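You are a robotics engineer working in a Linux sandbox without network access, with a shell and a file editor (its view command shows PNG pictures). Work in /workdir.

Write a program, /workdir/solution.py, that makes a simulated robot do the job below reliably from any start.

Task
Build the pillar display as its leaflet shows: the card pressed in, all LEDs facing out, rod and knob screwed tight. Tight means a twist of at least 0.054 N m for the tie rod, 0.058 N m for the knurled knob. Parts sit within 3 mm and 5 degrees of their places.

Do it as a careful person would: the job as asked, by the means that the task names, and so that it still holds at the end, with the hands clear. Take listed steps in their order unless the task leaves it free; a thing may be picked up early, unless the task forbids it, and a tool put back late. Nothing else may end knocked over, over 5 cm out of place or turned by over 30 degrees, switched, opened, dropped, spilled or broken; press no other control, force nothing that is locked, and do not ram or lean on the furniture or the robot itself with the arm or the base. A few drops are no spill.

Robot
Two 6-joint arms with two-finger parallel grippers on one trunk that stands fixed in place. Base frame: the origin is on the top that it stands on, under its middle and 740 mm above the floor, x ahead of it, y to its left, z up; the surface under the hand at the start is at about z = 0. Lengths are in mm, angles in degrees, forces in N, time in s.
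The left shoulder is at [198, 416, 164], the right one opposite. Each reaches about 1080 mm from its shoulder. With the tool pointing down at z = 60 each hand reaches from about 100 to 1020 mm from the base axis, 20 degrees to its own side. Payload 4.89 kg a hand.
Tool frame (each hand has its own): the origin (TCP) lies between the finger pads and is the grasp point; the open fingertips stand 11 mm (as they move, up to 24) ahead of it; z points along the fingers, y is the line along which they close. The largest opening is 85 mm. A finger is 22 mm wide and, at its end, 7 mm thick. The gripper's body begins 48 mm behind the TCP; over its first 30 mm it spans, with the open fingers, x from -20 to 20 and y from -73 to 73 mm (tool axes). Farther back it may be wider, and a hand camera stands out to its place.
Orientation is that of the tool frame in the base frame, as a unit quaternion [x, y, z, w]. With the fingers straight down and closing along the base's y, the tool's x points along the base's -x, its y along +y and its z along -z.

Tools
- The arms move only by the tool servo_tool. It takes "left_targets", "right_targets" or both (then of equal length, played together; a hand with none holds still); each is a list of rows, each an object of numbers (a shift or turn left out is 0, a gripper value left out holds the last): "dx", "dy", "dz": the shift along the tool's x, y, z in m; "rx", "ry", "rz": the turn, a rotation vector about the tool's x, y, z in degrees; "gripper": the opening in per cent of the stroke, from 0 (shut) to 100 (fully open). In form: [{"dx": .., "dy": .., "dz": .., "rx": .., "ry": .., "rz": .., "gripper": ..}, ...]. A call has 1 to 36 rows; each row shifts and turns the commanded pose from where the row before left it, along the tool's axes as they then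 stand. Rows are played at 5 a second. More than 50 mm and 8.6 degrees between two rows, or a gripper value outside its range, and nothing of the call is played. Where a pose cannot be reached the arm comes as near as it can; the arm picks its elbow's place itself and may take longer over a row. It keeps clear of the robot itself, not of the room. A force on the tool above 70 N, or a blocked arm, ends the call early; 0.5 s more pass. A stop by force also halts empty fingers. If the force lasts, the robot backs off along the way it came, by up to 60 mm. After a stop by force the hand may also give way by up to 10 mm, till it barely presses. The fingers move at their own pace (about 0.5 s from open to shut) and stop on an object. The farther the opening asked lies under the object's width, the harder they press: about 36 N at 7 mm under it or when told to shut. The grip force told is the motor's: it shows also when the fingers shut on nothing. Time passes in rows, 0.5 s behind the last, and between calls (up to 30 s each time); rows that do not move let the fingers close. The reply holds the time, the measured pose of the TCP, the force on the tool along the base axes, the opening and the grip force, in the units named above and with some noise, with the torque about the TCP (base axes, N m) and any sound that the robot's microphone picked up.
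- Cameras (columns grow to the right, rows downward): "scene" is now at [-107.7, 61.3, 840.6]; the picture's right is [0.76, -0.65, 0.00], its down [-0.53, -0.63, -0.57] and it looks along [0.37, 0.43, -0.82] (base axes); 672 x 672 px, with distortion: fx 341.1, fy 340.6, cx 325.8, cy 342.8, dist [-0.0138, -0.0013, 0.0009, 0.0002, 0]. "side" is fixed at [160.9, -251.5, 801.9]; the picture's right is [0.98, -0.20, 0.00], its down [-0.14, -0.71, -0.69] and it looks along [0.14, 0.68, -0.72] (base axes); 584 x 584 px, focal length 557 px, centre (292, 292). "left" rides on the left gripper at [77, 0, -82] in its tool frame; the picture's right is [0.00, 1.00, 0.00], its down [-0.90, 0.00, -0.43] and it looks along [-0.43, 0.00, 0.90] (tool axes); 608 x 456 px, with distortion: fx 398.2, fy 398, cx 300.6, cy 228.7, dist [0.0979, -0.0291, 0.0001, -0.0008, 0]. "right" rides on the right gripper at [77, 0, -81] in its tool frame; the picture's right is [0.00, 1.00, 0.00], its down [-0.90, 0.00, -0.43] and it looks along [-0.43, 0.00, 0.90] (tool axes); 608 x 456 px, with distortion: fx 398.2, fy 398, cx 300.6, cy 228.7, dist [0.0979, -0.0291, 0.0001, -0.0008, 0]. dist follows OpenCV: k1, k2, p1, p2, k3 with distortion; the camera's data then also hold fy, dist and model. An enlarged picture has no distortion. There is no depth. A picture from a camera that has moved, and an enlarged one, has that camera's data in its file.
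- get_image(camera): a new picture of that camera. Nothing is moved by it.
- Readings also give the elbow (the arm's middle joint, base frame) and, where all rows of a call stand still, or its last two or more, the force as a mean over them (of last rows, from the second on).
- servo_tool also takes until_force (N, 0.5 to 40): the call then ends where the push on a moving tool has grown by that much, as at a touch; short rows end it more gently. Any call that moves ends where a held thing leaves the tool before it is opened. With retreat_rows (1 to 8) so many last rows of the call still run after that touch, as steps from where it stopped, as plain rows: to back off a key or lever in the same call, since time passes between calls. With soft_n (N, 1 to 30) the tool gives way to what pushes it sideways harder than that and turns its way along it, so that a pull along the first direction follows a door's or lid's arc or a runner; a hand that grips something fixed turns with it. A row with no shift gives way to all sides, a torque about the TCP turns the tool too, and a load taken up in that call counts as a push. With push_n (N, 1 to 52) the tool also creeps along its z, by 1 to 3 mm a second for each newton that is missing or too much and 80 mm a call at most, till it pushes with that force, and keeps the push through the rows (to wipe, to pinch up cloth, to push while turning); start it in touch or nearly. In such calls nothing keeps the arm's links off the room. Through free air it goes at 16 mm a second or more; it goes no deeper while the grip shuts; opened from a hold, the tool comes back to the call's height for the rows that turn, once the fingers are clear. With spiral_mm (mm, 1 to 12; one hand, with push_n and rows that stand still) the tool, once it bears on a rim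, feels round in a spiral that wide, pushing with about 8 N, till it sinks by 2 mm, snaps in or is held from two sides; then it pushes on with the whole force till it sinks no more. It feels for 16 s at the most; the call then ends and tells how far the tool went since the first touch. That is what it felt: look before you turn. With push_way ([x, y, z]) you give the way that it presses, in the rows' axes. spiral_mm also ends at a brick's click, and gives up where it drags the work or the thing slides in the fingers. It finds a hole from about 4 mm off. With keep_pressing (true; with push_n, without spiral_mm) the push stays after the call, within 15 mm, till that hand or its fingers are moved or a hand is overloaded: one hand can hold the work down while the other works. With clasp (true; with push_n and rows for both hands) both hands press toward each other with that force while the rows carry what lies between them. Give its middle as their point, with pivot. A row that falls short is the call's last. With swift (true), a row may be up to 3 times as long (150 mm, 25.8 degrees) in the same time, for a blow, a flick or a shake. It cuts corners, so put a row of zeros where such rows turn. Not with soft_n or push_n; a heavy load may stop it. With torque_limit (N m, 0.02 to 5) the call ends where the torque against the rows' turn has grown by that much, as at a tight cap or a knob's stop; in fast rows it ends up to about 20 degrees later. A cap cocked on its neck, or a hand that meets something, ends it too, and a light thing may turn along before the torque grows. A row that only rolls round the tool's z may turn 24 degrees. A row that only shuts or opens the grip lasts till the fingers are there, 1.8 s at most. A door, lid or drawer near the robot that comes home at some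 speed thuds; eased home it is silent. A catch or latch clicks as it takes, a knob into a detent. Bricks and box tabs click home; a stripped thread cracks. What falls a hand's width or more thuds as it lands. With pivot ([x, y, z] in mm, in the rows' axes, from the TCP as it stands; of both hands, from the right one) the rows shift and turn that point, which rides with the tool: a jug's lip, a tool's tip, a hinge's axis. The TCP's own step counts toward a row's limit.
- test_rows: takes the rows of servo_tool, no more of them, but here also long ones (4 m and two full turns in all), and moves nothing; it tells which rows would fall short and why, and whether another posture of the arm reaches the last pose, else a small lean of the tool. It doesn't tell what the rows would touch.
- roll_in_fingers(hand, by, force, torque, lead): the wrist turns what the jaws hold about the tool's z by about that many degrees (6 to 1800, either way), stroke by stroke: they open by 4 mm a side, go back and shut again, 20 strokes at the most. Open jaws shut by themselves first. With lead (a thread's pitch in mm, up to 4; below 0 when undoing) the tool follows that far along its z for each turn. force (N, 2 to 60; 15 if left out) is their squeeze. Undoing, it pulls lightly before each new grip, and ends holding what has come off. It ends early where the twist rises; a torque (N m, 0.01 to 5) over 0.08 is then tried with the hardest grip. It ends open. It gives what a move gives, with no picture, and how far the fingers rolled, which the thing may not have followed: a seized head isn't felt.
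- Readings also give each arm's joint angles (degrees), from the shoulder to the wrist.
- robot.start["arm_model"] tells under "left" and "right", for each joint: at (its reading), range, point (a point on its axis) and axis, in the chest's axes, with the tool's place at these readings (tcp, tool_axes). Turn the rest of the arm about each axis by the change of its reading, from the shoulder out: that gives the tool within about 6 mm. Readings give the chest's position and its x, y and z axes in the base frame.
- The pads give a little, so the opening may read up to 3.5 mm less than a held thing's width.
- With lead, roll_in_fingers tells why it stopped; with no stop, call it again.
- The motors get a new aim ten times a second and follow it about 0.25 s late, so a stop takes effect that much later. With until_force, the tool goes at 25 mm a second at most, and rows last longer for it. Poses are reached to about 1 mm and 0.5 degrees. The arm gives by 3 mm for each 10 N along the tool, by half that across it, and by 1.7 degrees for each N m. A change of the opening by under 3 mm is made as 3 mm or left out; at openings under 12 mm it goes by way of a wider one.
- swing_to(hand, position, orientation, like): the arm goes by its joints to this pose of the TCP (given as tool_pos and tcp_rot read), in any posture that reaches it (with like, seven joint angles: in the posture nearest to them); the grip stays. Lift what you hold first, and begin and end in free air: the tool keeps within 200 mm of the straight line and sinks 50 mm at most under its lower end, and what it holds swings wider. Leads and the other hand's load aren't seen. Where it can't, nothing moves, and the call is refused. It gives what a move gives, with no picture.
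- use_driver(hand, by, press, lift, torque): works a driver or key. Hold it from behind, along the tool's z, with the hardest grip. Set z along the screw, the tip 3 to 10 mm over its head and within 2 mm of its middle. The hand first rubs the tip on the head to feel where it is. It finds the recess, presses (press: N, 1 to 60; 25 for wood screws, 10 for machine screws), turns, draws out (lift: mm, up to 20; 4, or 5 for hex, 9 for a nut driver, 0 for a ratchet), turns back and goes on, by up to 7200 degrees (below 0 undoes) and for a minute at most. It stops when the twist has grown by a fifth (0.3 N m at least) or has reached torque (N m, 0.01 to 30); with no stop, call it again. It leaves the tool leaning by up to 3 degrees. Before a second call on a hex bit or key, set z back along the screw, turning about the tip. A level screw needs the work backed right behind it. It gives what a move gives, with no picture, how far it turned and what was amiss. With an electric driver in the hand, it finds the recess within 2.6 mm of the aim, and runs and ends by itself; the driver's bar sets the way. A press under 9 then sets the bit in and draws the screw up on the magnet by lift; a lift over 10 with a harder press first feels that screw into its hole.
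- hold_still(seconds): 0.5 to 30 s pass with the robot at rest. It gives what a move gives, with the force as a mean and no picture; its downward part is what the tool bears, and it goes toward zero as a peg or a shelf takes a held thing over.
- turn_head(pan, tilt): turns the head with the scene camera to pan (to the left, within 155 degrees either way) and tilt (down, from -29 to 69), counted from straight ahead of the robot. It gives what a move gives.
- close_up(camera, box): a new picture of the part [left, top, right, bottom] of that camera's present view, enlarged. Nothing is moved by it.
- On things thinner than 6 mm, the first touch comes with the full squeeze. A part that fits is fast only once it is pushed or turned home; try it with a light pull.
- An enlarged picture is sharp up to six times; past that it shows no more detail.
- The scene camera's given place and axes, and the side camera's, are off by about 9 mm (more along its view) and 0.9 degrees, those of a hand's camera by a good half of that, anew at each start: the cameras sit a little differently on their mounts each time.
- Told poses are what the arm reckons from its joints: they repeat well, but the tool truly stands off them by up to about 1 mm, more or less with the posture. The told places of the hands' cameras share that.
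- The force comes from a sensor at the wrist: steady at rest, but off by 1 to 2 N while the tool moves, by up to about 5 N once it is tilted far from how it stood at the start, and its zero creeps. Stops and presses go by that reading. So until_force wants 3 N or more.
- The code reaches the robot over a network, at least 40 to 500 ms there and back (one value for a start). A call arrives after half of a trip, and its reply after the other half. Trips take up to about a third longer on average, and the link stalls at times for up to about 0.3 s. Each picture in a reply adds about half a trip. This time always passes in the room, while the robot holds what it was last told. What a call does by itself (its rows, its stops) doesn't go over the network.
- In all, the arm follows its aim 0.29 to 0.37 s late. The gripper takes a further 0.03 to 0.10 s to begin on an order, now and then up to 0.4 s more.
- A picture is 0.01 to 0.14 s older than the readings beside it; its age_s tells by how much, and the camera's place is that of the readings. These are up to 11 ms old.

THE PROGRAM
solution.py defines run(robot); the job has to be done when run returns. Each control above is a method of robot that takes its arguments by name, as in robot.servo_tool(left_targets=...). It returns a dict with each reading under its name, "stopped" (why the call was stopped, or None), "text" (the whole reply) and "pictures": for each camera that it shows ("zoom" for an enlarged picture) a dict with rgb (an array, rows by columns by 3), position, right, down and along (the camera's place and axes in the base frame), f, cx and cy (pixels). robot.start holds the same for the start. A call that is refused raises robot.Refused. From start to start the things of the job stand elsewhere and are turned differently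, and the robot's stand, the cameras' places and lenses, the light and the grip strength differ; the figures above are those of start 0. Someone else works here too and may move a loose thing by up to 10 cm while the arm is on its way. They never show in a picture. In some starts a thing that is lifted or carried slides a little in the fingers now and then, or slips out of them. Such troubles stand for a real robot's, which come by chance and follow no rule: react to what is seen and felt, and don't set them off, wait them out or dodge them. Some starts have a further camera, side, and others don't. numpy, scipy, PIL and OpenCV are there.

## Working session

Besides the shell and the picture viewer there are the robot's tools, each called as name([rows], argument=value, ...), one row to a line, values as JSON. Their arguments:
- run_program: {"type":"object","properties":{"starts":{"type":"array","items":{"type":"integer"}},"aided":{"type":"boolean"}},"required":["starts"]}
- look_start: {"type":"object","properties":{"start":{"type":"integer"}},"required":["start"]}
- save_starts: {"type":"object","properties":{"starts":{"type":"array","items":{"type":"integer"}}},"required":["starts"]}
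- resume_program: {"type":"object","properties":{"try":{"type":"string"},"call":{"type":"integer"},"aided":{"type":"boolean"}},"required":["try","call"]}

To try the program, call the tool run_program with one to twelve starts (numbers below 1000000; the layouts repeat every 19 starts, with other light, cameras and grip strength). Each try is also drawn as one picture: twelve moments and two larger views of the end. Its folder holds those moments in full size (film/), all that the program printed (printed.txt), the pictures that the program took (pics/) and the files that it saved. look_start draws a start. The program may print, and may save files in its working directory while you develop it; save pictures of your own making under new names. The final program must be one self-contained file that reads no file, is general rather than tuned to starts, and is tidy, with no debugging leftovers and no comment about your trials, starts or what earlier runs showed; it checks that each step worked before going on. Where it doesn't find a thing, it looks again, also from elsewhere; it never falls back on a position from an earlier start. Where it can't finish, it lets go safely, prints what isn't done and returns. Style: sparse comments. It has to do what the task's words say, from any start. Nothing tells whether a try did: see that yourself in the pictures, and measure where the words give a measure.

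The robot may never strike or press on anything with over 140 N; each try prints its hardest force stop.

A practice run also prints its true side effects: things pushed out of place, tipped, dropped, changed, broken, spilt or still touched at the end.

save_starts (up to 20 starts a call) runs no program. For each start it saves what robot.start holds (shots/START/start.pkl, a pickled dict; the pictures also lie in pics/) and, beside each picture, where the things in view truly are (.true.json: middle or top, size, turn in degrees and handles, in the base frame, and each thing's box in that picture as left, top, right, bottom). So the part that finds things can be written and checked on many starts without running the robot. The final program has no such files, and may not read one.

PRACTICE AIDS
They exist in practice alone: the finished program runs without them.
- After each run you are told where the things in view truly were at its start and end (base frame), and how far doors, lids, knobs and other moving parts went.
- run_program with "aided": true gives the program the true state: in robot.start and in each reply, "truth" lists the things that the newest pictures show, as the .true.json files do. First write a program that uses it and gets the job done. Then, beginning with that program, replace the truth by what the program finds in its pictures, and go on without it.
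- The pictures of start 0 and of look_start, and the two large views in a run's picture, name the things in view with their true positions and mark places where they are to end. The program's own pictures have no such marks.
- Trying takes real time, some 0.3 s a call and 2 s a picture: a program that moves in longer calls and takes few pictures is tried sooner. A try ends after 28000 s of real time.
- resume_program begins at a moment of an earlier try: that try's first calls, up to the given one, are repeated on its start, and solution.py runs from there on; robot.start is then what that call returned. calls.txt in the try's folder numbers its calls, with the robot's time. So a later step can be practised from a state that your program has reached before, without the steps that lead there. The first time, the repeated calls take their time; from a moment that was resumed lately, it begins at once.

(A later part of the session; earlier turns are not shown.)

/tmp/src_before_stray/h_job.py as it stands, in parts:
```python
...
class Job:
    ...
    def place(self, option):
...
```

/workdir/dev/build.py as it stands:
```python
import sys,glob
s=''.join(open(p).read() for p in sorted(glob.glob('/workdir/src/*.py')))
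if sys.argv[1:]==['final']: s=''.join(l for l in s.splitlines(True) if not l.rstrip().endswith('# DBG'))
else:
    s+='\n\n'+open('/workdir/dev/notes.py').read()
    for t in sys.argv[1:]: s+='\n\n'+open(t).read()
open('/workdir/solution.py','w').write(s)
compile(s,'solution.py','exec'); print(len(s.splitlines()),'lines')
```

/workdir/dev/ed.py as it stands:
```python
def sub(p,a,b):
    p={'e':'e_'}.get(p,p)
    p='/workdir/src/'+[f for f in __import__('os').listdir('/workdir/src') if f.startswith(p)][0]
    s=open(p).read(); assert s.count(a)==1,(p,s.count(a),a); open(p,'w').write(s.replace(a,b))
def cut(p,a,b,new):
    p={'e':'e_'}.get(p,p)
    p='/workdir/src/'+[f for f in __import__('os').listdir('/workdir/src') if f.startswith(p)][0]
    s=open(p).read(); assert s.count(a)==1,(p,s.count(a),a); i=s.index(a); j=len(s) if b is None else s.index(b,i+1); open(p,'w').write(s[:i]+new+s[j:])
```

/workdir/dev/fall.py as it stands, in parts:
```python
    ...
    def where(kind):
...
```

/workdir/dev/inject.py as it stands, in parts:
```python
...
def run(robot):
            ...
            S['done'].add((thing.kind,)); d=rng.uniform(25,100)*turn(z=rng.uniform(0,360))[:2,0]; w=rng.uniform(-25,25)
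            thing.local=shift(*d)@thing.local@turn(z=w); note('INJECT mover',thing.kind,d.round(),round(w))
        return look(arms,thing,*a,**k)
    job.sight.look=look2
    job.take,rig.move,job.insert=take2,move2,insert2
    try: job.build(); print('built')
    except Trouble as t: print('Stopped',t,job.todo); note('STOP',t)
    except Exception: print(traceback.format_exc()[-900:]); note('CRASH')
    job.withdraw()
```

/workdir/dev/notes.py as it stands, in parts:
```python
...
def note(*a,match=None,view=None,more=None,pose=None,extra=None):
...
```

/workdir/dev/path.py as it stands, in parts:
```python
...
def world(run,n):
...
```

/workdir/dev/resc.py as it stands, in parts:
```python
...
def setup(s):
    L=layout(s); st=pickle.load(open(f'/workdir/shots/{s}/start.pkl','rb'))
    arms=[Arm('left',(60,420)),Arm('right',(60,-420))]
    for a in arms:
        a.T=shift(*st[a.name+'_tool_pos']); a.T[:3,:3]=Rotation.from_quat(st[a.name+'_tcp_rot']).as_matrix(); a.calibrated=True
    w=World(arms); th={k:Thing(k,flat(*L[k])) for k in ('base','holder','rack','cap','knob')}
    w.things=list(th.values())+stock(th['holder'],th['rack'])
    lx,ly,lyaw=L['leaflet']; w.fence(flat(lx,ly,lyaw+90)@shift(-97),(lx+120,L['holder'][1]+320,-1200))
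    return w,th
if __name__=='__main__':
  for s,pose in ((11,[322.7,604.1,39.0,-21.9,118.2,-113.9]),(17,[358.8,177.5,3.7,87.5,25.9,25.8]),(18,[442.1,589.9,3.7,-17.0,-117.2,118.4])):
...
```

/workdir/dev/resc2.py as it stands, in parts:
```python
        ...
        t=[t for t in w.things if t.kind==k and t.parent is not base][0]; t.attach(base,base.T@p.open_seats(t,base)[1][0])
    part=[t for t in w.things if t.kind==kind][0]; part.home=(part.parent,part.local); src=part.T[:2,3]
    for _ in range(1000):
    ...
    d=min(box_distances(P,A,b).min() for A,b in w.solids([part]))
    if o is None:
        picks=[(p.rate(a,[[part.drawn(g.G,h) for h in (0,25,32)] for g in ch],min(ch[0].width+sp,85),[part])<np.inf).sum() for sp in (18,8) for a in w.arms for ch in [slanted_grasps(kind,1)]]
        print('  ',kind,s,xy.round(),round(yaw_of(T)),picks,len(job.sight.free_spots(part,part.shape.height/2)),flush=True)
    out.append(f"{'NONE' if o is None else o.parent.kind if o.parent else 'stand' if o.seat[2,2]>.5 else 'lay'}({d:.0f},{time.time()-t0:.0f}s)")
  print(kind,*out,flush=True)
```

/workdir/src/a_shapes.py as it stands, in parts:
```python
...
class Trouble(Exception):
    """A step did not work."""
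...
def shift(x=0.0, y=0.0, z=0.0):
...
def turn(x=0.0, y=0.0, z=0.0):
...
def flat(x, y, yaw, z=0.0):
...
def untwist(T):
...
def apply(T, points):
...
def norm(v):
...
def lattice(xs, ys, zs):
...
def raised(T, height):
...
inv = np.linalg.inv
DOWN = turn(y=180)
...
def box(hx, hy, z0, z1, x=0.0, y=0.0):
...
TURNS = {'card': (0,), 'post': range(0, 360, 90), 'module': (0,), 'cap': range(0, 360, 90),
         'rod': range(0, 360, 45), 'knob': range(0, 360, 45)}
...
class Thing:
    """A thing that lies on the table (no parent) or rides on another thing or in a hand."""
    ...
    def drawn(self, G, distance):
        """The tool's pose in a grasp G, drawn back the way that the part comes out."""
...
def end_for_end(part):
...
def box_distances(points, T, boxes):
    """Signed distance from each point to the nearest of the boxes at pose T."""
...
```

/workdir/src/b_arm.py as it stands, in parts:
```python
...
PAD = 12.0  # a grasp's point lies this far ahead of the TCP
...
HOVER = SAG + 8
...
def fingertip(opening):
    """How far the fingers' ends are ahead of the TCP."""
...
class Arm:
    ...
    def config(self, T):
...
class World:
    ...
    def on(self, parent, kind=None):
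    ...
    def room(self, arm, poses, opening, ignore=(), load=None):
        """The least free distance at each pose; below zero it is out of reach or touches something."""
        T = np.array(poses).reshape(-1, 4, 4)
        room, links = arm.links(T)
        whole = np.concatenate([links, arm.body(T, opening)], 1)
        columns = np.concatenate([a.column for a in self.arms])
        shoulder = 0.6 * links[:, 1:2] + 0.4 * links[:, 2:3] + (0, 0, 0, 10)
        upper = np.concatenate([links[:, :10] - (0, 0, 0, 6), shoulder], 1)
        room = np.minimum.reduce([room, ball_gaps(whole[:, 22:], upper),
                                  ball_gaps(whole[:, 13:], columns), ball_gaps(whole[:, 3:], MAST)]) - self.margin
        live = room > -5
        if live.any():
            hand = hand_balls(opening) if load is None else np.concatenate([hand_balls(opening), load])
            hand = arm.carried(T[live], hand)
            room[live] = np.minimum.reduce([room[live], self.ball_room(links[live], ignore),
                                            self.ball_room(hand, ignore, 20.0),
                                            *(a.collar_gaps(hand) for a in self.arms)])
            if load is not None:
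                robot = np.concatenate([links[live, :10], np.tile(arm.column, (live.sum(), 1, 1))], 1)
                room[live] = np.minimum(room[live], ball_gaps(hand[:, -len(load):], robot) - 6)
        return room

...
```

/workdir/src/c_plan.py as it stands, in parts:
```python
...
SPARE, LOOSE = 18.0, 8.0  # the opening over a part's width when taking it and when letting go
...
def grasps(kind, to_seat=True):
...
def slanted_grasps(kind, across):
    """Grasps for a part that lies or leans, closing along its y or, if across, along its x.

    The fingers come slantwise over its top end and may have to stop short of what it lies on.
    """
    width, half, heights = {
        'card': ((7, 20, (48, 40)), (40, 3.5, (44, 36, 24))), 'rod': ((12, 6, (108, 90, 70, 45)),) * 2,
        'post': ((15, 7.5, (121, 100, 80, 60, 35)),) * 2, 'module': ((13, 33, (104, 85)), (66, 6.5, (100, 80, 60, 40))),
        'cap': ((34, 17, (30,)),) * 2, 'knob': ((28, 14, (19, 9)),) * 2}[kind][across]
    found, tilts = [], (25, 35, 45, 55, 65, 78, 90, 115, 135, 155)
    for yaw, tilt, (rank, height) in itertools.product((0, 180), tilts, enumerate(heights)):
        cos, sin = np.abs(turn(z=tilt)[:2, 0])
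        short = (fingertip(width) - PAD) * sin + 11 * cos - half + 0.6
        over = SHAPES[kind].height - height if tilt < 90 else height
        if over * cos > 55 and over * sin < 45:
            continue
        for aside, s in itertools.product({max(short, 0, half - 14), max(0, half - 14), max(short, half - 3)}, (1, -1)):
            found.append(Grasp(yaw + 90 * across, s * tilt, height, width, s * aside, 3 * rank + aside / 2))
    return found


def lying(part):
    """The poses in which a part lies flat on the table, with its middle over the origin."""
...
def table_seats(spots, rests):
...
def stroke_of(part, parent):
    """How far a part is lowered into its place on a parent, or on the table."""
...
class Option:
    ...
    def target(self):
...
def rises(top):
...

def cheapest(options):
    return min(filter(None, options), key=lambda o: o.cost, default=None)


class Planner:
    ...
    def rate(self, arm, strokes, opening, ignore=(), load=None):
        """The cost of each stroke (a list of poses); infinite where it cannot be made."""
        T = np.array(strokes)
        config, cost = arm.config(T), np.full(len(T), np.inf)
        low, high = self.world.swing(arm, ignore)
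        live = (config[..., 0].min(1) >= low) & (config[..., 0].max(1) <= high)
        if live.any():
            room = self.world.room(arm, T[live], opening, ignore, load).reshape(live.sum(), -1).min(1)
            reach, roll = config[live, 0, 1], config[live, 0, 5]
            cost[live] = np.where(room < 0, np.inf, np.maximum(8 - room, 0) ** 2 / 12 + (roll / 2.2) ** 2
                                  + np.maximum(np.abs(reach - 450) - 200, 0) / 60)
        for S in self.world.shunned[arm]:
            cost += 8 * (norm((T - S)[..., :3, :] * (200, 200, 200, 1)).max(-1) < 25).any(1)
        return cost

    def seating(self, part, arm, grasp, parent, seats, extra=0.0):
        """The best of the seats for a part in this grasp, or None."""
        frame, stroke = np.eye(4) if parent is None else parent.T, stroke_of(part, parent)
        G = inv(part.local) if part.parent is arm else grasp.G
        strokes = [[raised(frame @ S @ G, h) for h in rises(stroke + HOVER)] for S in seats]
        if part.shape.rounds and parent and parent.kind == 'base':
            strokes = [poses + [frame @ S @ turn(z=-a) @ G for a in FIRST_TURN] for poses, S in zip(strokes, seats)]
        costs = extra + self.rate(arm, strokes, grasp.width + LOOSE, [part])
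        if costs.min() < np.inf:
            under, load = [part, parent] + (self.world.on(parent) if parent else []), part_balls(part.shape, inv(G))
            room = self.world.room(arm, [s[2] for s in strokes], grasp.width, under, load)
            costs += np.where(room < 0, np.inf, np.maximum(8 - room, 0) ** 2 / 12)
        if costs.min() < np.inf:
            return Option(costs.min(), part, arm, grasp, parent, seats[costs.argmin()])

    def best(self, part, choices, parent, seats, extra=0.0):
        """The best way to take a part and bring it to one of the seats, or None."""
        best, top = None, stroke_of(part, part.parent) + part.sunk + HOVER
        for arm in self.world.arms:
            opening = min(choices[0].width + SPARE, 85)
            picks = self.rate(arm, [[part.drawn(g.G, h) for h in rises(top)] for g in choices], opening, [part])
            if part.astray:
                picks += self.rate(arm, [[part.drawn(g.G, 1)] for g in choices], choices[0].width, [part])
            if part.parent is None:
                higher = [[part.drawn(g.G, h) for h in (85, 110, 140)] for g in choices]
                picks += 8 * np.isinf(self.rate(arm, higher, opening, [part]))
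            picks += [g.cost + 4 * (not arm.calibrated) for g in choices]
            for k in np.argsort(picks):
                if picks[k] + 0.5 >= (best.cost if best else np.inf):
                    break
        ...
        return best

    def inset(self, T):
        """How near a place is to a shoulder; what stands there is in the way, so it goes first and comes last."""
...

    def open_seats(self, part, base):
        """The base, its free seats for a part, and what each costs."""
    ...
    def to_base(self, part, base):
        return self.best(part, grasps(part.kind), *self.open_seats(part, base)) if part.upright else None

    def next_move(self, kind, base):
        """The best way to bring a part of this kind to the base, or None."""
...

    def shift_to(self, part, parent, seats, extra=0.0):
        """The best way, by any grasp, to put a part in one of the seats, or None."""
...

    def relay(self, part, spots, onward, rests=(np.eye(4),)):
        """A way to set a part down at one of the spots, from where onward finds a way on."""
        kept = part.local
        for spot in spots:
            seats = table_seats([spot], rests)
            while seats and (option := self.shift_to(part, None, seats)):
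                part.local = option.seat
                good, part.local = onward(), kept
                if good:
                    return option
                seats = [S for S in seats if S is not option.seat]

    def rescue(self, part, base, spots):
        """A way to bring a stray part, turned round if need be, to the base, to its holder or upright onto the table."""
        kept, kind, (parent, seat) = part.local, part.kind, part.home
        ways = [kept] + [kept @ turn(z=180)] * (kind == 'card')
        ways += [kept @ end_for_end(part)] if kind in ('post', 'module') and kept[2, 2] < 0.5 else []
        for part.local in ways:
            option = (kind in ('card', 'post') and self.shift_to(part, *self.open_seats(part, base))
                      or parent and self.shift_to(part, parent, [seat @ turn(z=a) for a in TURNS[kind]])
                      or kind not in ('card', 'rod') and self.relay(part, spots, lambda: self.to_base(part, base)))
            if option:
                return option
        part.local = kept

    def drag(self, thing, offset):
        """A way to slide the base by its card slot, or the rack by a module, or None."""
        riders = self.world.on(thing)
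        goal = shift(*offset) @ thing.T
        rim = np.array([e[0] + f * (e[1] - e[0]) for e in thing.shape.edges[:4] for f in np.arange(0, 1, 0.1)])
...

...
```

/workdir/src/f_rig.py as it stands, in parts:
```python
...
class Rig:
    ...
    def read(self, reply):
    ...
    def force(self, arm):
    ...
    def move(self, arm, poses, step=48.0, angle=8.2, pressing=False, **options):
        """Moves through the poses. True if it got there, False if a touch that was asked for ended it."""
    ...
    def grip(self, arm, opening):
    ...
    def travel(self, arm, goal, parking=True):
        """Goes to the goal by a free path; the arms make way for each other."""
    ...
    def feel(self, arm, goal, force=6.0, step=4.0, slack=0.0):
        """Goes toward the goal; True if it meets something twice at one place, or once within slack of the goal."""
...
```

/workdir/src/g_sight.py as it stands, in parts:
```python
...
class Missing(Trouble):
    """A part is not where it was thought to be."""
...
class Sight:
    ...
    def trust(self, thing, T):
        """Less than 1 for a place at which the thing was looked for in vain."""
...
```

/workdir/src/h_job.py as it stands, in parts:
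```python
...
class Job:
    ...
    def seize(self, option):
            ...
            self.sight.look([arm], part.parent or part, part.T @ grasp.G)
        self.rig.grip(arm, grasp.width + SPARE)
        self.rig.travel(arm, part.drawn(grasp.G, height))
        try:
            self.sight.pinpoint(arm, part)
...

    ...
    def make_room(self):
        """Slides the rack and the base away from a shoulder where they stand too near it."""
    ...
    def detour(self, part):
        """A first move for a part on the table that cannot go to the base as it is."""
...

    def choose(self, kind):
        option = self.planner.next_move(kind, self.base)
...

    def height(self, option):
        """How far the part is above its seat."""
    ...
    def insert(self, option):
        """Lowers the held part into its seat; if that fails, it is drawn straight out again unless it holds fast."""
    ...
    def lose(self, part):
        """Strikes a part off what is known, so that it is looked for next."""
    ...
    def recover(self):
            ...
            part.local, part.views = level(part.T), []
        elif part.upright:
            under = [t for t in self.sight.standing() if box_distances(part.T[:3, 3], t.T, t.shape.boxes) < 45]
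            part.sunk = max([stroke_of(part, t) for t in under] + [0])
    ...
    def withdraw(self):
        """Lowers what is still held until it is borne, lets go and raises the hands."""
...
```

```bash
cd /workdir && sed -i 's|    out.append(f"{.NONE.|    print(kind,s,xy.round(),f"d{d:.0f} {time.time()-t0:.0f}s",o and (o.parent.kind if o.parent else "stand" if o.seat[2,2]>.5 else "lay",round(o.cost)),flush=True)\n&|' dev/resc2.py && (timeout 100 python3 dev/resc2.py 1 knob > /tmp/p1.txt 2>&1 & timeout 100 python3 dev/resc2.py 2 knob:up > /tmp/p2.txt 2>&1; wait; cat /tmp/p1.txt /tmp/p2.txt); python3 - <<'EOF'
import sys; sys.path.insert(0,'/workdir/dev')
from resc import *
w,th=setup(2); p=Planner(w); part=th['knob']; arm=w.arms[1]
for name,T in (('lying',lying(part)[0]),('up',end_for_end(part))):
    part.local=flat(*part.T[:2,3],30)@T; part.views=[1]
    for across in (0,1):
        ch=slanted_grasps('knob',across); print(name,across,len(ch))
        for g in ch[:len(ch)//2]:
            T=part.T@g.G
            if T[2,2]<-0.2 and abs(T[2,1])<0.1:
                print('  tilt',round(math.degrees(math.acos(g.G[2,2]*-1))),'pad',apply(g.G,(0,0,PAD)).round(1),'room',w.room(arm,T,46,[part]).round(1),w.room(arm,raised(T,1),28,[part]).round(1),'seat',p.seating(part,arm,g,None,table_seats([part.T[:2,3]],[np.eye(4)] if name=='lying' else lying(part))) is not None)
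EOF
```

```text
   knob 8 [318. 593.] -162 [np.int64(0), np.int64(0), np.int64(0), np.int64(0)] 14
knob 8 [318. 593.] d9 80s None
   knob 15 [453. 506.] -24 [np.int64(0), np.int64(0), np.int64(0), np.int64(0)] 14
knob 15 [453. 506.] d49 71s None
lying 0 232
lying 1 232
  tilt 25 pad [ 0.  0. 19.] room [-14.] [-14.] seat True
  tilt 25 pad [ 0.  2. 19.] room [-14.] [-13.] seat True
  tilt 25 pad [ 0. 11. 19.] room [-10.] [-10.] seat True
  tilt 25 pad [0. 0. 9.] room [-19.] [-18.] seat False
  tilt 25 pad [0. 2. 9.] room [-18.] [-18.] seat False
  tilt 25 pad [ 0. 11.  9.] room [-15.] [-14.] seat False
  tilt 35 pad [ 0.  0. 19.] room [-27.] [-26.] seat True
  tilt 35 pad [ 0.  2. 19.] room [-26.] [-25.] seat True
  tilt 35 pad [ 0. 11. 19.] room [-21.] [-20.] seat True
  tilt 35 pad [0. 0. 9.] room [-31.] [-30.] seat False
  tilt 35 pad [0. 2. 9.] room [-30.] [-29.] seat False
  tilt 35 pad [ 0. 11.  9.] room [-25.] [-24.] seat False
  tilt 45 pad [ 0.  0. 19.] room [-34.] [-33.] seat True
  tilt 45 pad [ 0.  3. 19.] room [-32.] [-31.] seat True
  tilt 45 pad [ 0. 11. 19.] room [-26.] [-25.] seat True
  tilt 45 pad [0. 0. 9.] room [-37.] [-36.] seat False
  tilt 45 pad [0. 3. 9.] room [-35.] [-34.] seat False
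  tilt 45 pad [ 0. 11.  9.] room [-29.] [-28.] seat False
  tilt 55 pad [ 0.  0. 19.] room [-36.] [-35.] seat True
  tilt 55 pad [ 0.  3. 19.] room [-34.] [-33.] seat True
  tilt 55 pad [ 0. 11. 19.] room [-27.] [-26.] seat True
  tilt 55 pad [0. 0. 9.] room [-38.] [-37.] seat False
  tilt 55 pad [0. 3. 9.] room [-36.] [-35.] seat False
  tilt 55 pad [ 0. 11.  9.] room [-29.] [-28.] seat False
  tilt 65 pad [ 0.  0. 19.] room [-33.] [-32.] seat False
  tilt 65 pad [ 0.  2. 19.] room [-31.] [-30.] seat False
  tilt 65 pad [ 0. 11. 19.] room [-24.] [-23.] seat False
  tilt 65 pad [0. 0. 9.] room [-33.] [-32.] seat False
  tilt 65 pad [0. 2. 9.] room [-31.] [-30.] seat False
  tilt 65 pad [ 0. 11.  9.] room [-24.] [-23.] seat False
  tilt 78 pad [ 0.  0. 19.] room [-17.] [-17.] seat False
  tilt 78 pad [ 0.  0. 19.] room [-18.] [-17.] seat False
  tilt 78 pad [ 0. 11. 19.] room [-10.] [-9.] seat False
  tilt 78 pad [0. 0. 9.] room [-14.] [-14.] seat False
  tilt 78 pad [0. 0. 9.] room [-15.] [-14.] seat False
  tilt 78 pad [ 0. 11.  9.] room [-7.] [-6.] seat False
  tilt 90 pad [ 0.  0. 19.] room [4.] [3.] seat False
  tilt 90 pad [ 0. 11. 19.] room [14.] [14.] seat False
  tilt 90 pad [0. 0. 9.] room [4.] [3.] seat False
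  tilt 90 pad [ 0. 11.  9.] room [15.] [14.] seat False
  tilt 115 pad [ 0.  0. 19.] room [1.] [0.] seat False
  tilt 115 pad [ 0.  2. 19.] room [3.] [2.] seat False
  tilt 115 pad [ 0. 11. 19.] room [12.] [11.] seat False
  tilt 115 pad [0. 0. 9.] room [1.] [0.] seat False
  tilt 115 pad [0. 2. 9.] room [3.] [2.] seat False
  tilt 115 pad [ 0. 11.  9.] room [12.] [11.] seat False
  tilt 135 pad [ 0.  0. 19.] room [0.] [-0.] seat False
  tilt 135 pad [ 0.  3. 19.] room [2.] [3.] seat False
  tilt 135 pad [ 0. 11. 19.] room [8.] [9.] seat False
  tilt 135 pad [0. 0. 9.] room [-6.] [-6.] seat False
  tilt 135 pad [0. 3. 9.] room [-4.] [-4.] seat False
  tilt 135 pad [ 0. 11.  9.] room [2.] [2.] seat False
  tilt 155 pad [ 0.  0. 19.] room [-58.] [-58.] seat False
  tilt 155 pad [ 0.  2. 19.] room [-58.] [-58.] seat False
  tilt 155 pad [ 0. 11. 19.] room [-56.] [-56.] seat False
  tilt 155 pad [0. 0. 9.] room [-65.] [-65.] seat False
  tilt 155 pad [0. 2. 9.] room [-65.] [-65.] seat False
  tilt 155 pad [ 0. 11.  9.] room [-63.] [-62.] seat False
up 0 232
  tilt 115 pad [ 0.  0. 19.] room [-75.] [-75.] seat True
  tilt 115 pad [ 0.  0. 19.] room [-32.] [-32.] seat True
  tilt 115 pad [ 2.  0. 19.] room [-75.] [-75.] seat True
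  tilt 115 pad [-2.  0. 19.] room [-33.] [-33.] seat True
  tilt 115 pad [11.  0. 19.] room [-76.] [-76.] seat True
  tilt 115 pad [-11.   0.  19.] room [-37.] [-38.] seat True
  tilt 115 pad [0. 0. 9.] room [-73.] [-73.] seat True
  tilt 115 pad [0. 0. 9.] room [-32.] [-32.] seat True
  tilt 115 pad [2. 0. 9.] room [-74.] [-73.] seat True
  tilt 115 pad [-2.  0.  9.] room [-33.] [-33.] seat True
  tilt 115 pad [11.  0.  9.] room [-74.] [-74.] seat True
  tilt 115 pad [-11.   0.   9.] room [-38.] [-38.] seat True
  tilt 135 pad [ 0.  0. 19.] room [-94.] [-95.] seat False
  tilt 135 pad [ 0.  0. 19.] room [-15.] [-16.] seat False
  tilt 135 pad [ 3.  0. 19.] room [-95.] [-96.] seat True
  tilt 135 pad [-3.  0. 19.] room [-16.] [-16.] seat True
  tilt 135 pad [11.  0. 19.] room [-98.] [-99.] seat True
  tilt 135 pad [-11.   0.  19.] room [-18.] [-16.] seat True
  tilt 135 pad [0. 0. 9.] room [-102.] [-103.] seat False
  tilt 135 pad [0. 0. 9.] room [-6.] [-6.] seat False
  tilt 135 pad [3. 0. 9.] room [-103.] [-104.] seat True
  tilt 135 pad [-3.  0.  9.] room [-7.] [-6.] seat True
  tilt 135 pad [11.  0.  9.] room [-106.] [-106.] seat True
  tilt 135 pad [-11.   0.   9.] room [-8.] [-6.] seat True
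  tilt 155 pad [ 0.  0. 19.] room [-92.] [-91.] seat False
  tilt 155 pad [ 0.  0. 19.] room [-14.] [-15.] seat False
  tilt 155 pad [ 2.  0. 19.] room [-92.] [-92.] seat False
  tilt 155 pad [-2.  0. 19.] room [-14.] [-15.] seat False
  tilt 155 pad [11.  0. 19.] room [-99.] [-98.] seat True
  tilt 155 pad [-11.   0.  19.] room [-14.] [-15.] seat False
  tilt 155 pad [0. 0. 9.] room [-88.] [-87.] seat False
  tilt 155 pad [0. 0. 9.] room [-4.] [-5.] seat False
  tilt 155 pad [2. 0. 9.] room [-89.] [-88.] seat False
  tilt 155 pad [-2.  0.  9.] room [-4.] [-5.] seat False
  tilt 155 pad [11.  0.  9.] room [-94.] [-94.] seat True
  tilt 155 pad [-11.   0.   9.] room [-4.] [-5.] seat False
up 1 232
  tilt 115 pad [ 0.  0. 19.] room [-66.] [-67.] seat True
  tilt 115 pad [ 0.  0. 19.] room [-26.] [-26.] seat True
  tilt 115 pad [ 0.  2. 19.] room [-67.] [-67.] seat True
  tilt 115 pad [-0. -2. 19.] room [-26.] [-25.] seat True
  tilt 115 pad [ 0. 11. 19.] room [-67.] [-68.] seat True
  tilt 115 pad [ -0. -11.  19.] room [-22.] [-21.] seat True
  tilt 115 pad [0. 0. 9.] room [-69.] [-69.] seat True
  tilt 115 pad [0. 0. 9.] room [-24.] [-24.] seat True
  tilt 115 pad [0. 2. 9.] room [-70.] [-70.] seat True
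  tilt 115 pad [-0. -2.  9.] room [-23.] [-23.] seat True
  tilt 115 pad [ 0. 11.  9.] room [-71.] [-71.] seat True
  tilt 115 pad [ -0. -11.   9.] room [-19.] [-19.] seat True
  tilt 135 pad [ 0.  0. 19.] room [-23.] [-22.] seat False
  tilt 135 pad [ 0.  0. 19.] room [-49.] [-48.] seat False
  tilt 135 pad [ 0.  3. 19.] room [-25.] [-24.] seat True
  tilt 135 pad [-0. -3. 19.] room [-48.] [-48.] seat True
  tilt 135 pad [ 0. 11. 19.] room [-30.] [-29.] seat True
  tilt 135 pad [ -0. -11.  19.] room [-46.] [-45.] seat True
  tilt 135 pad [0. 0. 9.] room [-16.] [-15.] seat False
  tilt 135 pad [0. 0. 9.] room [-43.] [-42.] seat False
  tilt 135 pad [0. 3. 9.] room [-18.] [-17.] seat True
  tilt 135 pad [-0. -3.  9.] room [-42.] [-41.] seat True
  tilt 135 pad [ 0. 11.  9.] room [-23.] [-22.] seat True
  tilt 135 pad [ -0. -11.   9.] room [-40.] [-39.] seat True
  tilt 155 pad [ 0.  0. 19.] room [-14.] [-15.] seat False
  tilt 155 pad [ 0.  0. 19.] room [-43.] [-42.] seat False
  tilt 155 pad [ 0.  2. 19.] room [-14.] [-15.] seat False
  tilt 155 pad [-0. -2. 19.] room [-43.] [-43.] seat False
  tilt 155 pad [ 0. 11. 19.] room [-14.] [-15.] seat True
  tilt 155 pad [ -0. -11.  19.] room [-44.] [-43.] seat False
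  tilt 155 pad [0. 0. 9.] room [-4.] [-5.] seat False
  tilt 155 pad [0. 0. 9.] room [-36.] [-36.] seat False
  tilt 155 pad [0. 2. 9.] room [-4.] [-5.] seat False
  tilt 155 pad [-0. -2.  9.] room [-36.] [-36.] seat False
  tilt 155 pad [ 0. 11.  9.] room [-4.] [-5.] seat True
  tilt 155 pad [ -0. -11.   9.] room [-37.] [-36.] seat False
```

```bash
cd /workdir && python3 - <<'EOF'
s=open('dev/resc.py').read()
s=s.replace("    return w,th\nif __name__","""    r,b={0:((0,0),(30,5)),6:((15,-1),(0,0)),8:((59,12),(0,0)),10:((15,-1),(0,0)),11:((45,-6),(0,0)),12:((15,-1),(0,0)),15:((73,18),(23,19))}.get(s,((0,0),(0,0)))
    th['rack'].local=shift(*r)@th['rack'].local; th['base'].local=shift(*b)@th['base'].local
    return w,th
if __name__""")
open('dev/resc.py','w').write(s)
s=open('dev/resc2.py').read()
s=s.replace("    part=[t for t in w.things if t.kind==kind][0];","    for a in w.arms:\n        o=p.seating(Thing('knob',np.eye(4)),a,grasps('knob')[0],*p.open_seats(th['knob'],base))\n        if o: a.T=raised(o.target@o.grasp.G,100)\n    part=[t for t in w.things if t.kind==kind][0];")
open('dev/resc2.py','w').write(s)
EOF
(timeout 400 python3 dev/resc2.py 3 knob > /tmp/p1.txt 2>&1 & timeout 400 python3 dev/resc2.py 4 knob:up > /tmp/p2.txt 2>&1; wait; cat /tmp/p1.txt /tmp/p2.txt | sed 's/np.int64//g')
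```

```text
knob 15 [492. 512.] d17 41s ('lay', 42)
knob 14 [ 266. -294.] d118 12s ('stand', 23)
   knob 12 [194. 410.] -44 [(0), (0), (0), (0)] 14
knob 12 [194. 410.] d64 40s None
   knob 1 [152. -27.] 53 [(0), (0), (0), (0)] 14
knob 1 [152. -27.] d26 98s None
   knob 13 [313. 253.] 169 [(0), (0), (0), (0)] 14
knob 13 [313. 253.] d44 79s None
   knob 17 [ 214. -114.] 74 [(0), (0), (0), (0)] 14
knob 17 [ 214. -114.] d84 81s None
   knob 7 [254.   9.] -2 [(0), (0), (0), (0)] 14
knob 7 [254.   9.] d70 102s None
   knob 17 [178. 116.] -99 [(0), (0), (0), (0)] 14
knob 17 [178. 116.] d15 93s None
```

```bash
cd /workdir && python3 - <<'EOF'
import sys; sys.path.insert(0,'dev')
from ed import *
cut('c',"        if live.any():\n            room = self.world.room(arm, T[live]","        for S in self.world.shunned","""        room = np.full(len(T), np.inf)
        for some in np.array_split(T, [1], axis=1):
            if live.any() and some.size:
                rooms = self.world.room(arm, some[live], opening, ignore, load).reshape(live.sum(), -1)
                room[live] = np.minimum(room[live], rooms.min(1))
                live &= room >= 0
        reach, roll = config[live, 0, 1], config[live, 0, 5]
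        cost[live] = crowding(room[live]) + (roll / 2.2) ** 2 + np.maximum(np.abs(reach - 450) - 200, 0) / 60
""")
sub('c',"def cheapest(options):","""def crowding(room):
    return np.where(room < 0, np.inf, np.maximum(8 - room, 0) ** 2 / 12)


def cheapest(options):""")
sub('c',"""            room = self.world.room(arm, [s[2] for s in strokes], grasp.width, under, load)
            costs += np.where(room < 0, np.inf, np.maximum(8 - room, 0) ** 2 / 12)
""","""            costs += crowding(self.world.room(arm, [s[2] for s in strokes], grasp.width, under, load))
""")
cut('c',"    def best(self, part, choices","    def inset(",'''    def picks(self, part, *sets):
        """The ways to take a part by any of these sets of grasps, as (cost, arm, grasp), the cheapest first."""
        found, top = [], stroke_of(part, part.parent) + part.sunk + HOVER
        for arm, choices in itertools.product(self.world.arms, sets):
            def rate(heights, opening):
                return self.rate(arm, [[part.drawn(g.G, h) for h in heights] for g in choices], opening, [part])
            opening = min(choices[0].width + SPARE, 85)
            costs = rate(rises(top), opening)
            choices, costs = [g for g, c in zip(choices, costs) if c < np.inf], costs[costs < np.inf]
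            if choices and part.astray:
                costs += rate([1], choices[0].width)
            if choices and part.parent is None:
                costs += 8 * np.isinf(rate((85, 110, 140), opening))
            found += [(c + g.cost + 4 * (not arm.calibrated), arm, g) for c, g in zip(costs, choices) if c < np.inf]
        return sorted(found, key=lambda pick: pick[0])

    def all_picks(self, part):
        sets = [grasps(part.kind, False)] if part.upright else []
        return self.picks(part, *sets, *[slanted_grasps(part.kind, across) for across in (0, 1) if part.astray])

    def best(self, part, picks, parent, seats, extra=0.0):
        """The best way to take a part by one of the picks and bring it to one of the seats, or None."""
        best = None
        for cost, arm, grasp in picks:
            if best and cost + 0.5 >= best.cost:
                break
            best = cheapest([best, self.seating(part, arm, grasp, parent, seats, cost + extra)])
        return best

''')
sub('c',"        return self.best(part, grasps(part.kind), *self.open_seats(part, base)) if part.upright else None",
"        if part.upright:\n            return self.best(part, self.picks(part, grasps(part.kind)), *self.open_seats(part, base))")
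cut('c',"    def shift_to(self","    def drag(",'''    def relay(self, part, spots, onward, rests=(np.eye(4),)):
        """A way to set a part down at one of the spots, from where onward finds a way on."""
        kept = part.local
        picks = [pick for pick in self.all_picks(part) if any((rest @ pick[2].G)[2, 2] < -0.3 for rest in rests)]
        for spot in spots:
            seats = table_seats([spot], rests)
            while seats and (option := self.best(part, picks, None, seats)):
                part.local = option.seat
                good, part.local = onward(), kept
                if good:
                    return option
                seats = [S for S in seats if S is not option.seat]

    def rescue(self, part, base, spots):
        """A way to bring a stray part, turned round if need be, to the base, its holder or upright onto the table."""
        kept, kind, (parent, seat) = part.local, part.kind, part.home
        ways = [kept] + [kept @ turn(z=180)] * (kind == 'card')
        ways += [kept @ end_for_end(part)] if kind in ('post', 'module') and kept[2, 2] < 0.5 else []
        for part.local in ways:
            picks = self.all_picks(part)
            option = picks and (
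                kind in ('card', 'post') and self.best(part, picks, *self.open_seats(part, base))
                or parent and self.best(part, picks, parent, [seat @ turn(z=a) for a in TURNS[kind]])
                or kind not in ('card', 'rod') and self.relay(part, spots, lambda: self.to_base(part, base)))
            if option:
                return option
        part.local = kept

''')
s=open('dev/inject.py').read()
s=s.replace("    job.withdraw()\n","    job.withdraw()\n    import resource; print('MB',resource.getrusage(resource.RUSAGE_SELF).ru_maxrss//1024,'cpu',round(time.process_time()))\n")
open('dev/inject.py','w').write(s)
EOF
(timeout 280 python3 dev/resc2.py 3 knob:up > /tmp/p1.txt 2>&1 & timeout 280 python3 dev/resc2.py 4 post card module rod > /tmp/p2.txt 2>&1; wait; cat /tmp/p1.txt /tmp/p2.txt | sed 's/np.int64//g' | grep -v ^" ")
```

```text
knob 15 [457. 520.] d32 1s None
knob 1 [ 156. -137.] d59 1s None
knob 12 [304. 426.] d8 1s None
knob 11 [345. 438.] d5 1s None
knob 6 [514. 192.] d21 1s None
knob 16 [309.  25.] d3 2s None
knob 5 [ 445. -142.] d34 1s None
knob 3 [283.  82.] d21 1s None
knob 5 [ 448. -178.] d5 1s None
knob 12 [286. 538.] d48 1s None
knob 6 [695. 207.] d13 1s None
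knob 9 [247. 115.] d29 1s None
knob 17 [108.  15.] d51 1s None
knob 2 [ 309. -161.] d2 1s None
knob NONE(32,1s) NONE(59,1s) NONE(8,1s) NONE(5,1s) NONE(21,1s) NONE(3,2s) NONE(34,1s) NONE(21,1s) NONE(5,1s) NONE(48,1s) NONE(13,1s) NONE(29,1s) NONE(51,1s) NONE(2,1s)
post 13 [288. 195.] d18 1s ('base', 20)
post 12 [165. 616.] d113 2s ('stand', 40)
post 15 [179. 728.] d8 1s ('base', 37)
post 4 [356. 304.] d31 0s ('base', 56)
post 0 [188. 544.] d15 0s ('base', 28)
post 18 [367. 725.] d17 1s None
post 4 [309. 148.] d16 1s ('base', 40)
post 11 [136. 724.] d60 1s ('base', 53)
post 11 [202. 581.] d1 1s ('holder', 39)
post 0 [212. 600.] d37 2s ('base', 26)
post 3 [350. 310.] d4 2s None
post 10 [236. 800.] d18 1s ('base', 28)
post 18 [407. 543.] d2 2s None
post 15 [281. 725.] d8 2s ('base', 58)
post base(18,1s) stand(113,2s) base(8,1s) base(31,0s) base(15,0s) NONE(17,1s) base(16,1s) base(60,1s) holder(1,1s) base(37,2s) NONE(4,2s) base(18,1s) NONE(2,2s) base(8,2s)
card 18 [477. 414.] d13 1s None
card 3 [216. 365.] d33 2s ('lay', 72)
card 6 [453. 581.] d29 1s ('base', 31)
card 15 [424. 527.] d9 54s None
card 3 [372. 173.] d48 2s ('base', 27)
card 11 [450. 579.] d2 1s None
card 1 [308. 128.] d11 1s None
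card 15 [365. 536.] d1 1s None
card 4 [363. 260.] d18 1s ('base', 49)
card 7 [447.  35.] d33 1s ('base', 29)
card 15 [404. 521.] d20 1s None
card 12 [365. 377.] d6 1s None
card 7 [427. 202.] d8 1s ('base', 28)
card 4 [424. 317.] d8 4s ('lay', 45)
card NONE(13,1s) lay(33,2s) base(29,1s) NONE(9,54s) base(48,2s) NONE(2,1s) NONE(11,1s) NONE(1,1s) base(18,1s) base(33,1s) NONE(20,1s) NONE(6,1s) base(8,1s) lay(8,4s)
module 3 [160.  74.] d54 4s ('stand', 19)
module 17 [151. -27.] d6 1s ('stand', 13)
module 2 [ 205. -113.] d13 2s ('stand', 31)
module 15 [150. 660.] d8 2s ('stand', 13)
module 16 [  85. -115.] d35 3s ('stand', 21)
module 10 [180. 316.] d7 1s ('rack', 22)
module 6 [176. 200.] d6 3s ('stand', 25)
module 15 [339. 489.] d3 1s None
module 4 [120. -56.] d2 1s None
module 4 [136. -92.] d19 3s ('stand', 23)
module 16 [ 135. -138.] d10 2s ('stand', 35)
module 0 [414. 547.] d13 2s ('stand', 20)
module 14 [ 81. 135.] d13 2s ('rack', 30)
module 9 [263.  42.] d5 1s ('rack', 26)
module stand(54,4s) stand(6,1s) stand(13,2s) stand(8,2s) stand(35,3s) rack(7,1s) stand(6,3s) NONE(3,1s) NONE(2,1s) stand(19,3s) stand(10,2s) stand(13,2s) rack(13,2s) rack(5,1s)
rod 9 [293. 243.] d1 1s ('holder', 32)
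rod 10 [382. 584.] d2 0s ('holder', 30)
rod 16 [151. 130.] d6 0s ('holder', 36)
rod 0 [285. 552.] d1 1s None
rod 14 [154. 162.] d1 2s ('lay', 54)
rod 15 [351. 501.] d25 0s ('holder', 21)
rod 17 [359. 146.] d5 1s ('holder', 38)
rod 18 [304. 567.] d25 1s ('lay', 56)
rod 17 [431. 123.] d14 1s ('holder', 31)
rod 9 [216. 315.] d25 2s ('lay', 53)
rod 5 [224. -48.] d23 1s ('holder', 18)
rod 9 [357. 256.] d10 1s ('holder', 33)
rod 6 [186. 582.] d51 2s ('lay', 81)
rod 14 [ 95. 152.] d14 1s ('holder', 28)
rod holder(1,1s) holder(2,0s) holder(6,0s) NONE(1,1s) lay(1,2s) holder(25,0s) holder(5,1s) lay(25,1s) holder(14,1s) lay(25,2s) holder(23,1s) holder(10,1s) lay(51,2s) holder(14,1s)
```

```bash
cd /workdir && python3 - <<'EOF'
import sys; sys.path.insert(0,'dev')
from ed import *
sub('c',"'knob': ((28, 14, (19, 9)),) * 2}","'knob': ((28, 14, (19, 9, -2)),) * 2}")
sub('c',"    def drag(self, thing, offset):",'''    def fingertip_drags(self, part):
        """Ways to drag a stray part into the open under the shut fingers, as (arm, tool pose, offset), the best first."""
        touches = []
        for f in (0.5, 0.3, 0.7):
            plumb = apply(part.T, (0, 0, f * part.shape.height)) + lattice((0,), (0,), np.arange(80, -1, -0.5))
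            point = plumb[np.argmax(box_distances(plumb, part.T, part.shape.boxes) <= 0)]
            for yaw, tilt, side in itertools.product(range(0, 360, 30), (0, 18, -18, 35, -35), (0, 18, -18)):
                T = flat(*point[:2], yaw, point[2]) @ DOWN @ turn(x=side) @ turn(y=tilt)
                T = T @ shift(11 * np.sign(tilt), -7 * np.sign(side), -fingertip(0))
                touches.append(((abs(tilt) + 2 * abs(side)) / 10 + 20 * abs(f - 0.5), T))
        touches = sorted(((cost + more + 4 * (not arm.calibrated), arm, T) for arm in self.world.arms
                          for (cost, T), more in zip(touches, self.rate(
                              arm, [[raised(T, h) for h in (1, 20, 40)] for _, T in touches], 0, [part]))
                          if more < np.inf), key=lambda touch: touch[0])[:60]
        skin = apply(part.T, lattice(*np.linspace(*part.shape.bounds, 7).T))
        solids = self.world.solids([part]) + [(shift(*arm.foot), box(90, 90, 0, 200)[None]) for arm in self.world.arms]
        solids.append((np.eye(4), box(100, 3000, 0, 200)[None]))

        def room(offset):
            return min(box_distances(skin + (*offset, 0), T, boxes).min() for T, boxes in solids)
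        offsets = [d * turn(z=a)[:2, 0] for d in (25, 50, 85, 130) for a in range(0, 360, 20)]
        offsets = [o for o in offsets if min(room(f * o) for f in (0.2, 0.4, 0.6, 0.8, 1)) > min(room((0, 0)), 4) - 1.5]
        for offset in sorted(offsets, key=lambda o: 0.25 * norm(o) - min(room(o), 45))[:24]:
            for _, arm, T in touches:
                stroke = [shift(*f * offset, h) @ T for f, h in ((1, 1), (1, 40), (0.25, 1), (0.5, 1), (0.75, 1))]
                if self.rate(arm, [stroke], 0, [part])[0] < np.inf:
                    yield arm, T, offset
                    break

    def drag(self, thing, offset):''')
cut('h',"    def choose(self, kind):","    def height(self",'''    def nudge(self, part):
        """Drags a stray part that cannot be taken where it lies to where it can, or at least to another place."""
        kept, drags = part.local, []
        for drag in self.planner.fingertip_drags(part):
            part.local = shift(*drag[2]) @ kept
            drags = [drag] if self.detour(part) else drags or [drag, None]
            if len(drags) == 1:
                break
        part.local = kept
        if drags:
            arm, T, offset = drags[0]
            self.rig.grip(arm, 0)
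            self.rig.travel(arm, raised(T, 40))
            if self.rig.feel(arm, raised(T, -8), 6, 3):
                start = arm.T
                self.rig.move(arm, raised(start, -2.5), pressing=True)
                self.rig.move(arm, shift(*offset) @ arm.aim, 6, pressing=True, until_force=18)
                part.local = shift(*(arm.T - start)[:2, 3]) @ kept
                note('nudge', part.kind, offset, untwist(inv(T) @ start), (arm.T - start)[:3, 3], self.rig.force(arm), len(drags))  # DBG
            self.rig.move(arm, raised(arm.aim, 40), 15)

    def choose(self, kind):
        loose = next((t for t in self.world.things if t.kind == kind and t.parent is None), None)
        option = self.planner.next_move(kind, self.base) or loose and self.detour(loose)
        if loose and loose.astray and (option is None or self.sight.trust(loose, loose.T) < 0.65):
            self.nudge(loose)
            self.lose(loose)
            raise Trouble(f'the {kind} could not be taken where it lay')
        if option is None:
            self.make_room()
            raise Trouble(f'no arm can bring the {kind} to the base')
        note('choose', kind, option.arm.name, f'{option.cost:.1f}', option.parent and option.parent.kind, np.round(option.seat[:3, 3]), option.grasp.width, f'{math.degrees(math.acos(min(1, -option.grasp.G[2, 2]))):.0f}')  # DBG
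        return option

''')
sub('h',"""            self.rig.grip(arm, grasp.width + SPARE)
            self.rig.move(arm, part.drawn(grasp.G, height), 15)
            raise Missing(""","""            self.world.shunned[arm].append(part.T @ grasp.G)
            self.rig.grip(arm, grasp.width + SPARE)
            self.rig.move(arm, part.drawn(grasp.G, height), 15)
            raise Missing(""")
s=open('dev/resc2.py').read()
s=s.replace("    if o is None:\n        picks","""    if o is None:
        kept=part.local; t1=time.time(); k=-1; ok=None
        for k,(a,T,off) in enumerate(p.fingertip_drags(part)):
            part.local=shift(*off)@kept; ok=job.detour(part)
            if ok: break
        part.local=kept; print('>> drag',k,off.round() if k>=0 else None,bool(ok),f'{time.time()-t1:.0f}s',flush=True)
    if 0:
        picks""")
open('dev/resc2.py','w').write(s)
EOF
(timeout 400 python3 dev/resc2.py 3 knob:up knob > /tmp/p1.txt 2>&1 & timeout 400 python3 dev/resc2.py 4 post card module > /tmp/p2.txt 2>&1; wait; cat /tmp/p1.txt | grep -v "NONE"; cat /tmp/p2.txt | grep -A1 ">>\|Error")
```

```text
knob 15 [457. 520.] d32 5s ('lay', 94)
knob 1 [ 156. -137.] d59 7s ('lay', 94)
knob 12 [304. 426.] d8 6s ('lay', 127)
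>> drag 2 [85.  0.] False 64s
knob 11 [345. 438.] d5 64s None
knob 6 [514. 192.] d21 30s ('lay', 93)
knob 16 [309.  25.] d3 28s ('lay', 105)
knob 5 [ 445. -142.] d34 6s ('lay', 93)
knob 3 [283.  82.] d21 16s ('lay', 95)
knob 5 [ 448. -178.] d5 6s ('lay', 104)
knob 12 [286. 538.] d48 8s ('lay', 95)
>> drag 1 [-25. -43.] True 19s
knob 6 [695. 207.] d13 20s None
knob 9 [247. 115.] d29 18s ('lay', 93)
>> drag -1 None False 1s
knob 17 [108.  15.] d51 2s None
>> drag 0 [-85.   0.] True 27s
knob 2 [ 309. -161.] d2 29s None
knob 10 [481. 520.] d24 2s ('stand', 26)
knob 8 [338. 621.] d25 4s ('lay', 70)
knob 8 [376. 584.] d67 4s ('lay', 34)
knob 2 [ 219. -229.] d57 3s ('stand', 21)
knob 12 [250. 472.] d64 3s ('stand', 34)
knob 13 [395. 107.] d47 3s ('stand', 18)
>> drag 10 [ 25. -43.] False 10s
knob 14 [136. -11.] d11 11s None
knob 2 [ 230. -205.] d43 8s ('lay', 29)
knob 13 [351. 113.] d46 5s ('lay', 46)
knob 6 [448. 379.] d34 8s ('lay', 25)
knob 3 [ 310. -164.] d96 3s ('stand', 12)
knob 8 [505. 513.] d3 1s ('stand', 20)
knob 10 [428. 509.] d47 2s ('stand', 14)
knob 8 [431. 531.] d29 2s ('stand', 26)
>> drag 12 [-19. -16.] True 10s
post 18 [367. 725.] d17 10s None
--
>> drag 0 [-42.  74.] True 3s
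post 3 [350. 310.] d4 4s None
--
>> drag 0 [ 4. 25.] True 2s
post 18 [407. 543.] d2 3s None
--
>> drag 1 [  4. -25.] True 13s
card 18 [477. 414.] d13 13s None
--
>> drag 5 [-13. -22.] False 249s
card 15 [424. 527.] d9 302s None
--
>> drag 0 [-25.   0.] True 3s
card 11 [450. 579.] d2 4s None
>> drag 0 [ 47. -17.] True 2s
card 1 [308. 128.] d11 3s None
>> drag 10 [ -9. -49.] False 39s
card 15 [365. 536.] d1 40s None
```

```bash
cd /workdir && python3 dev/build.py dev/inject.py
```

```text
2670 lines
```

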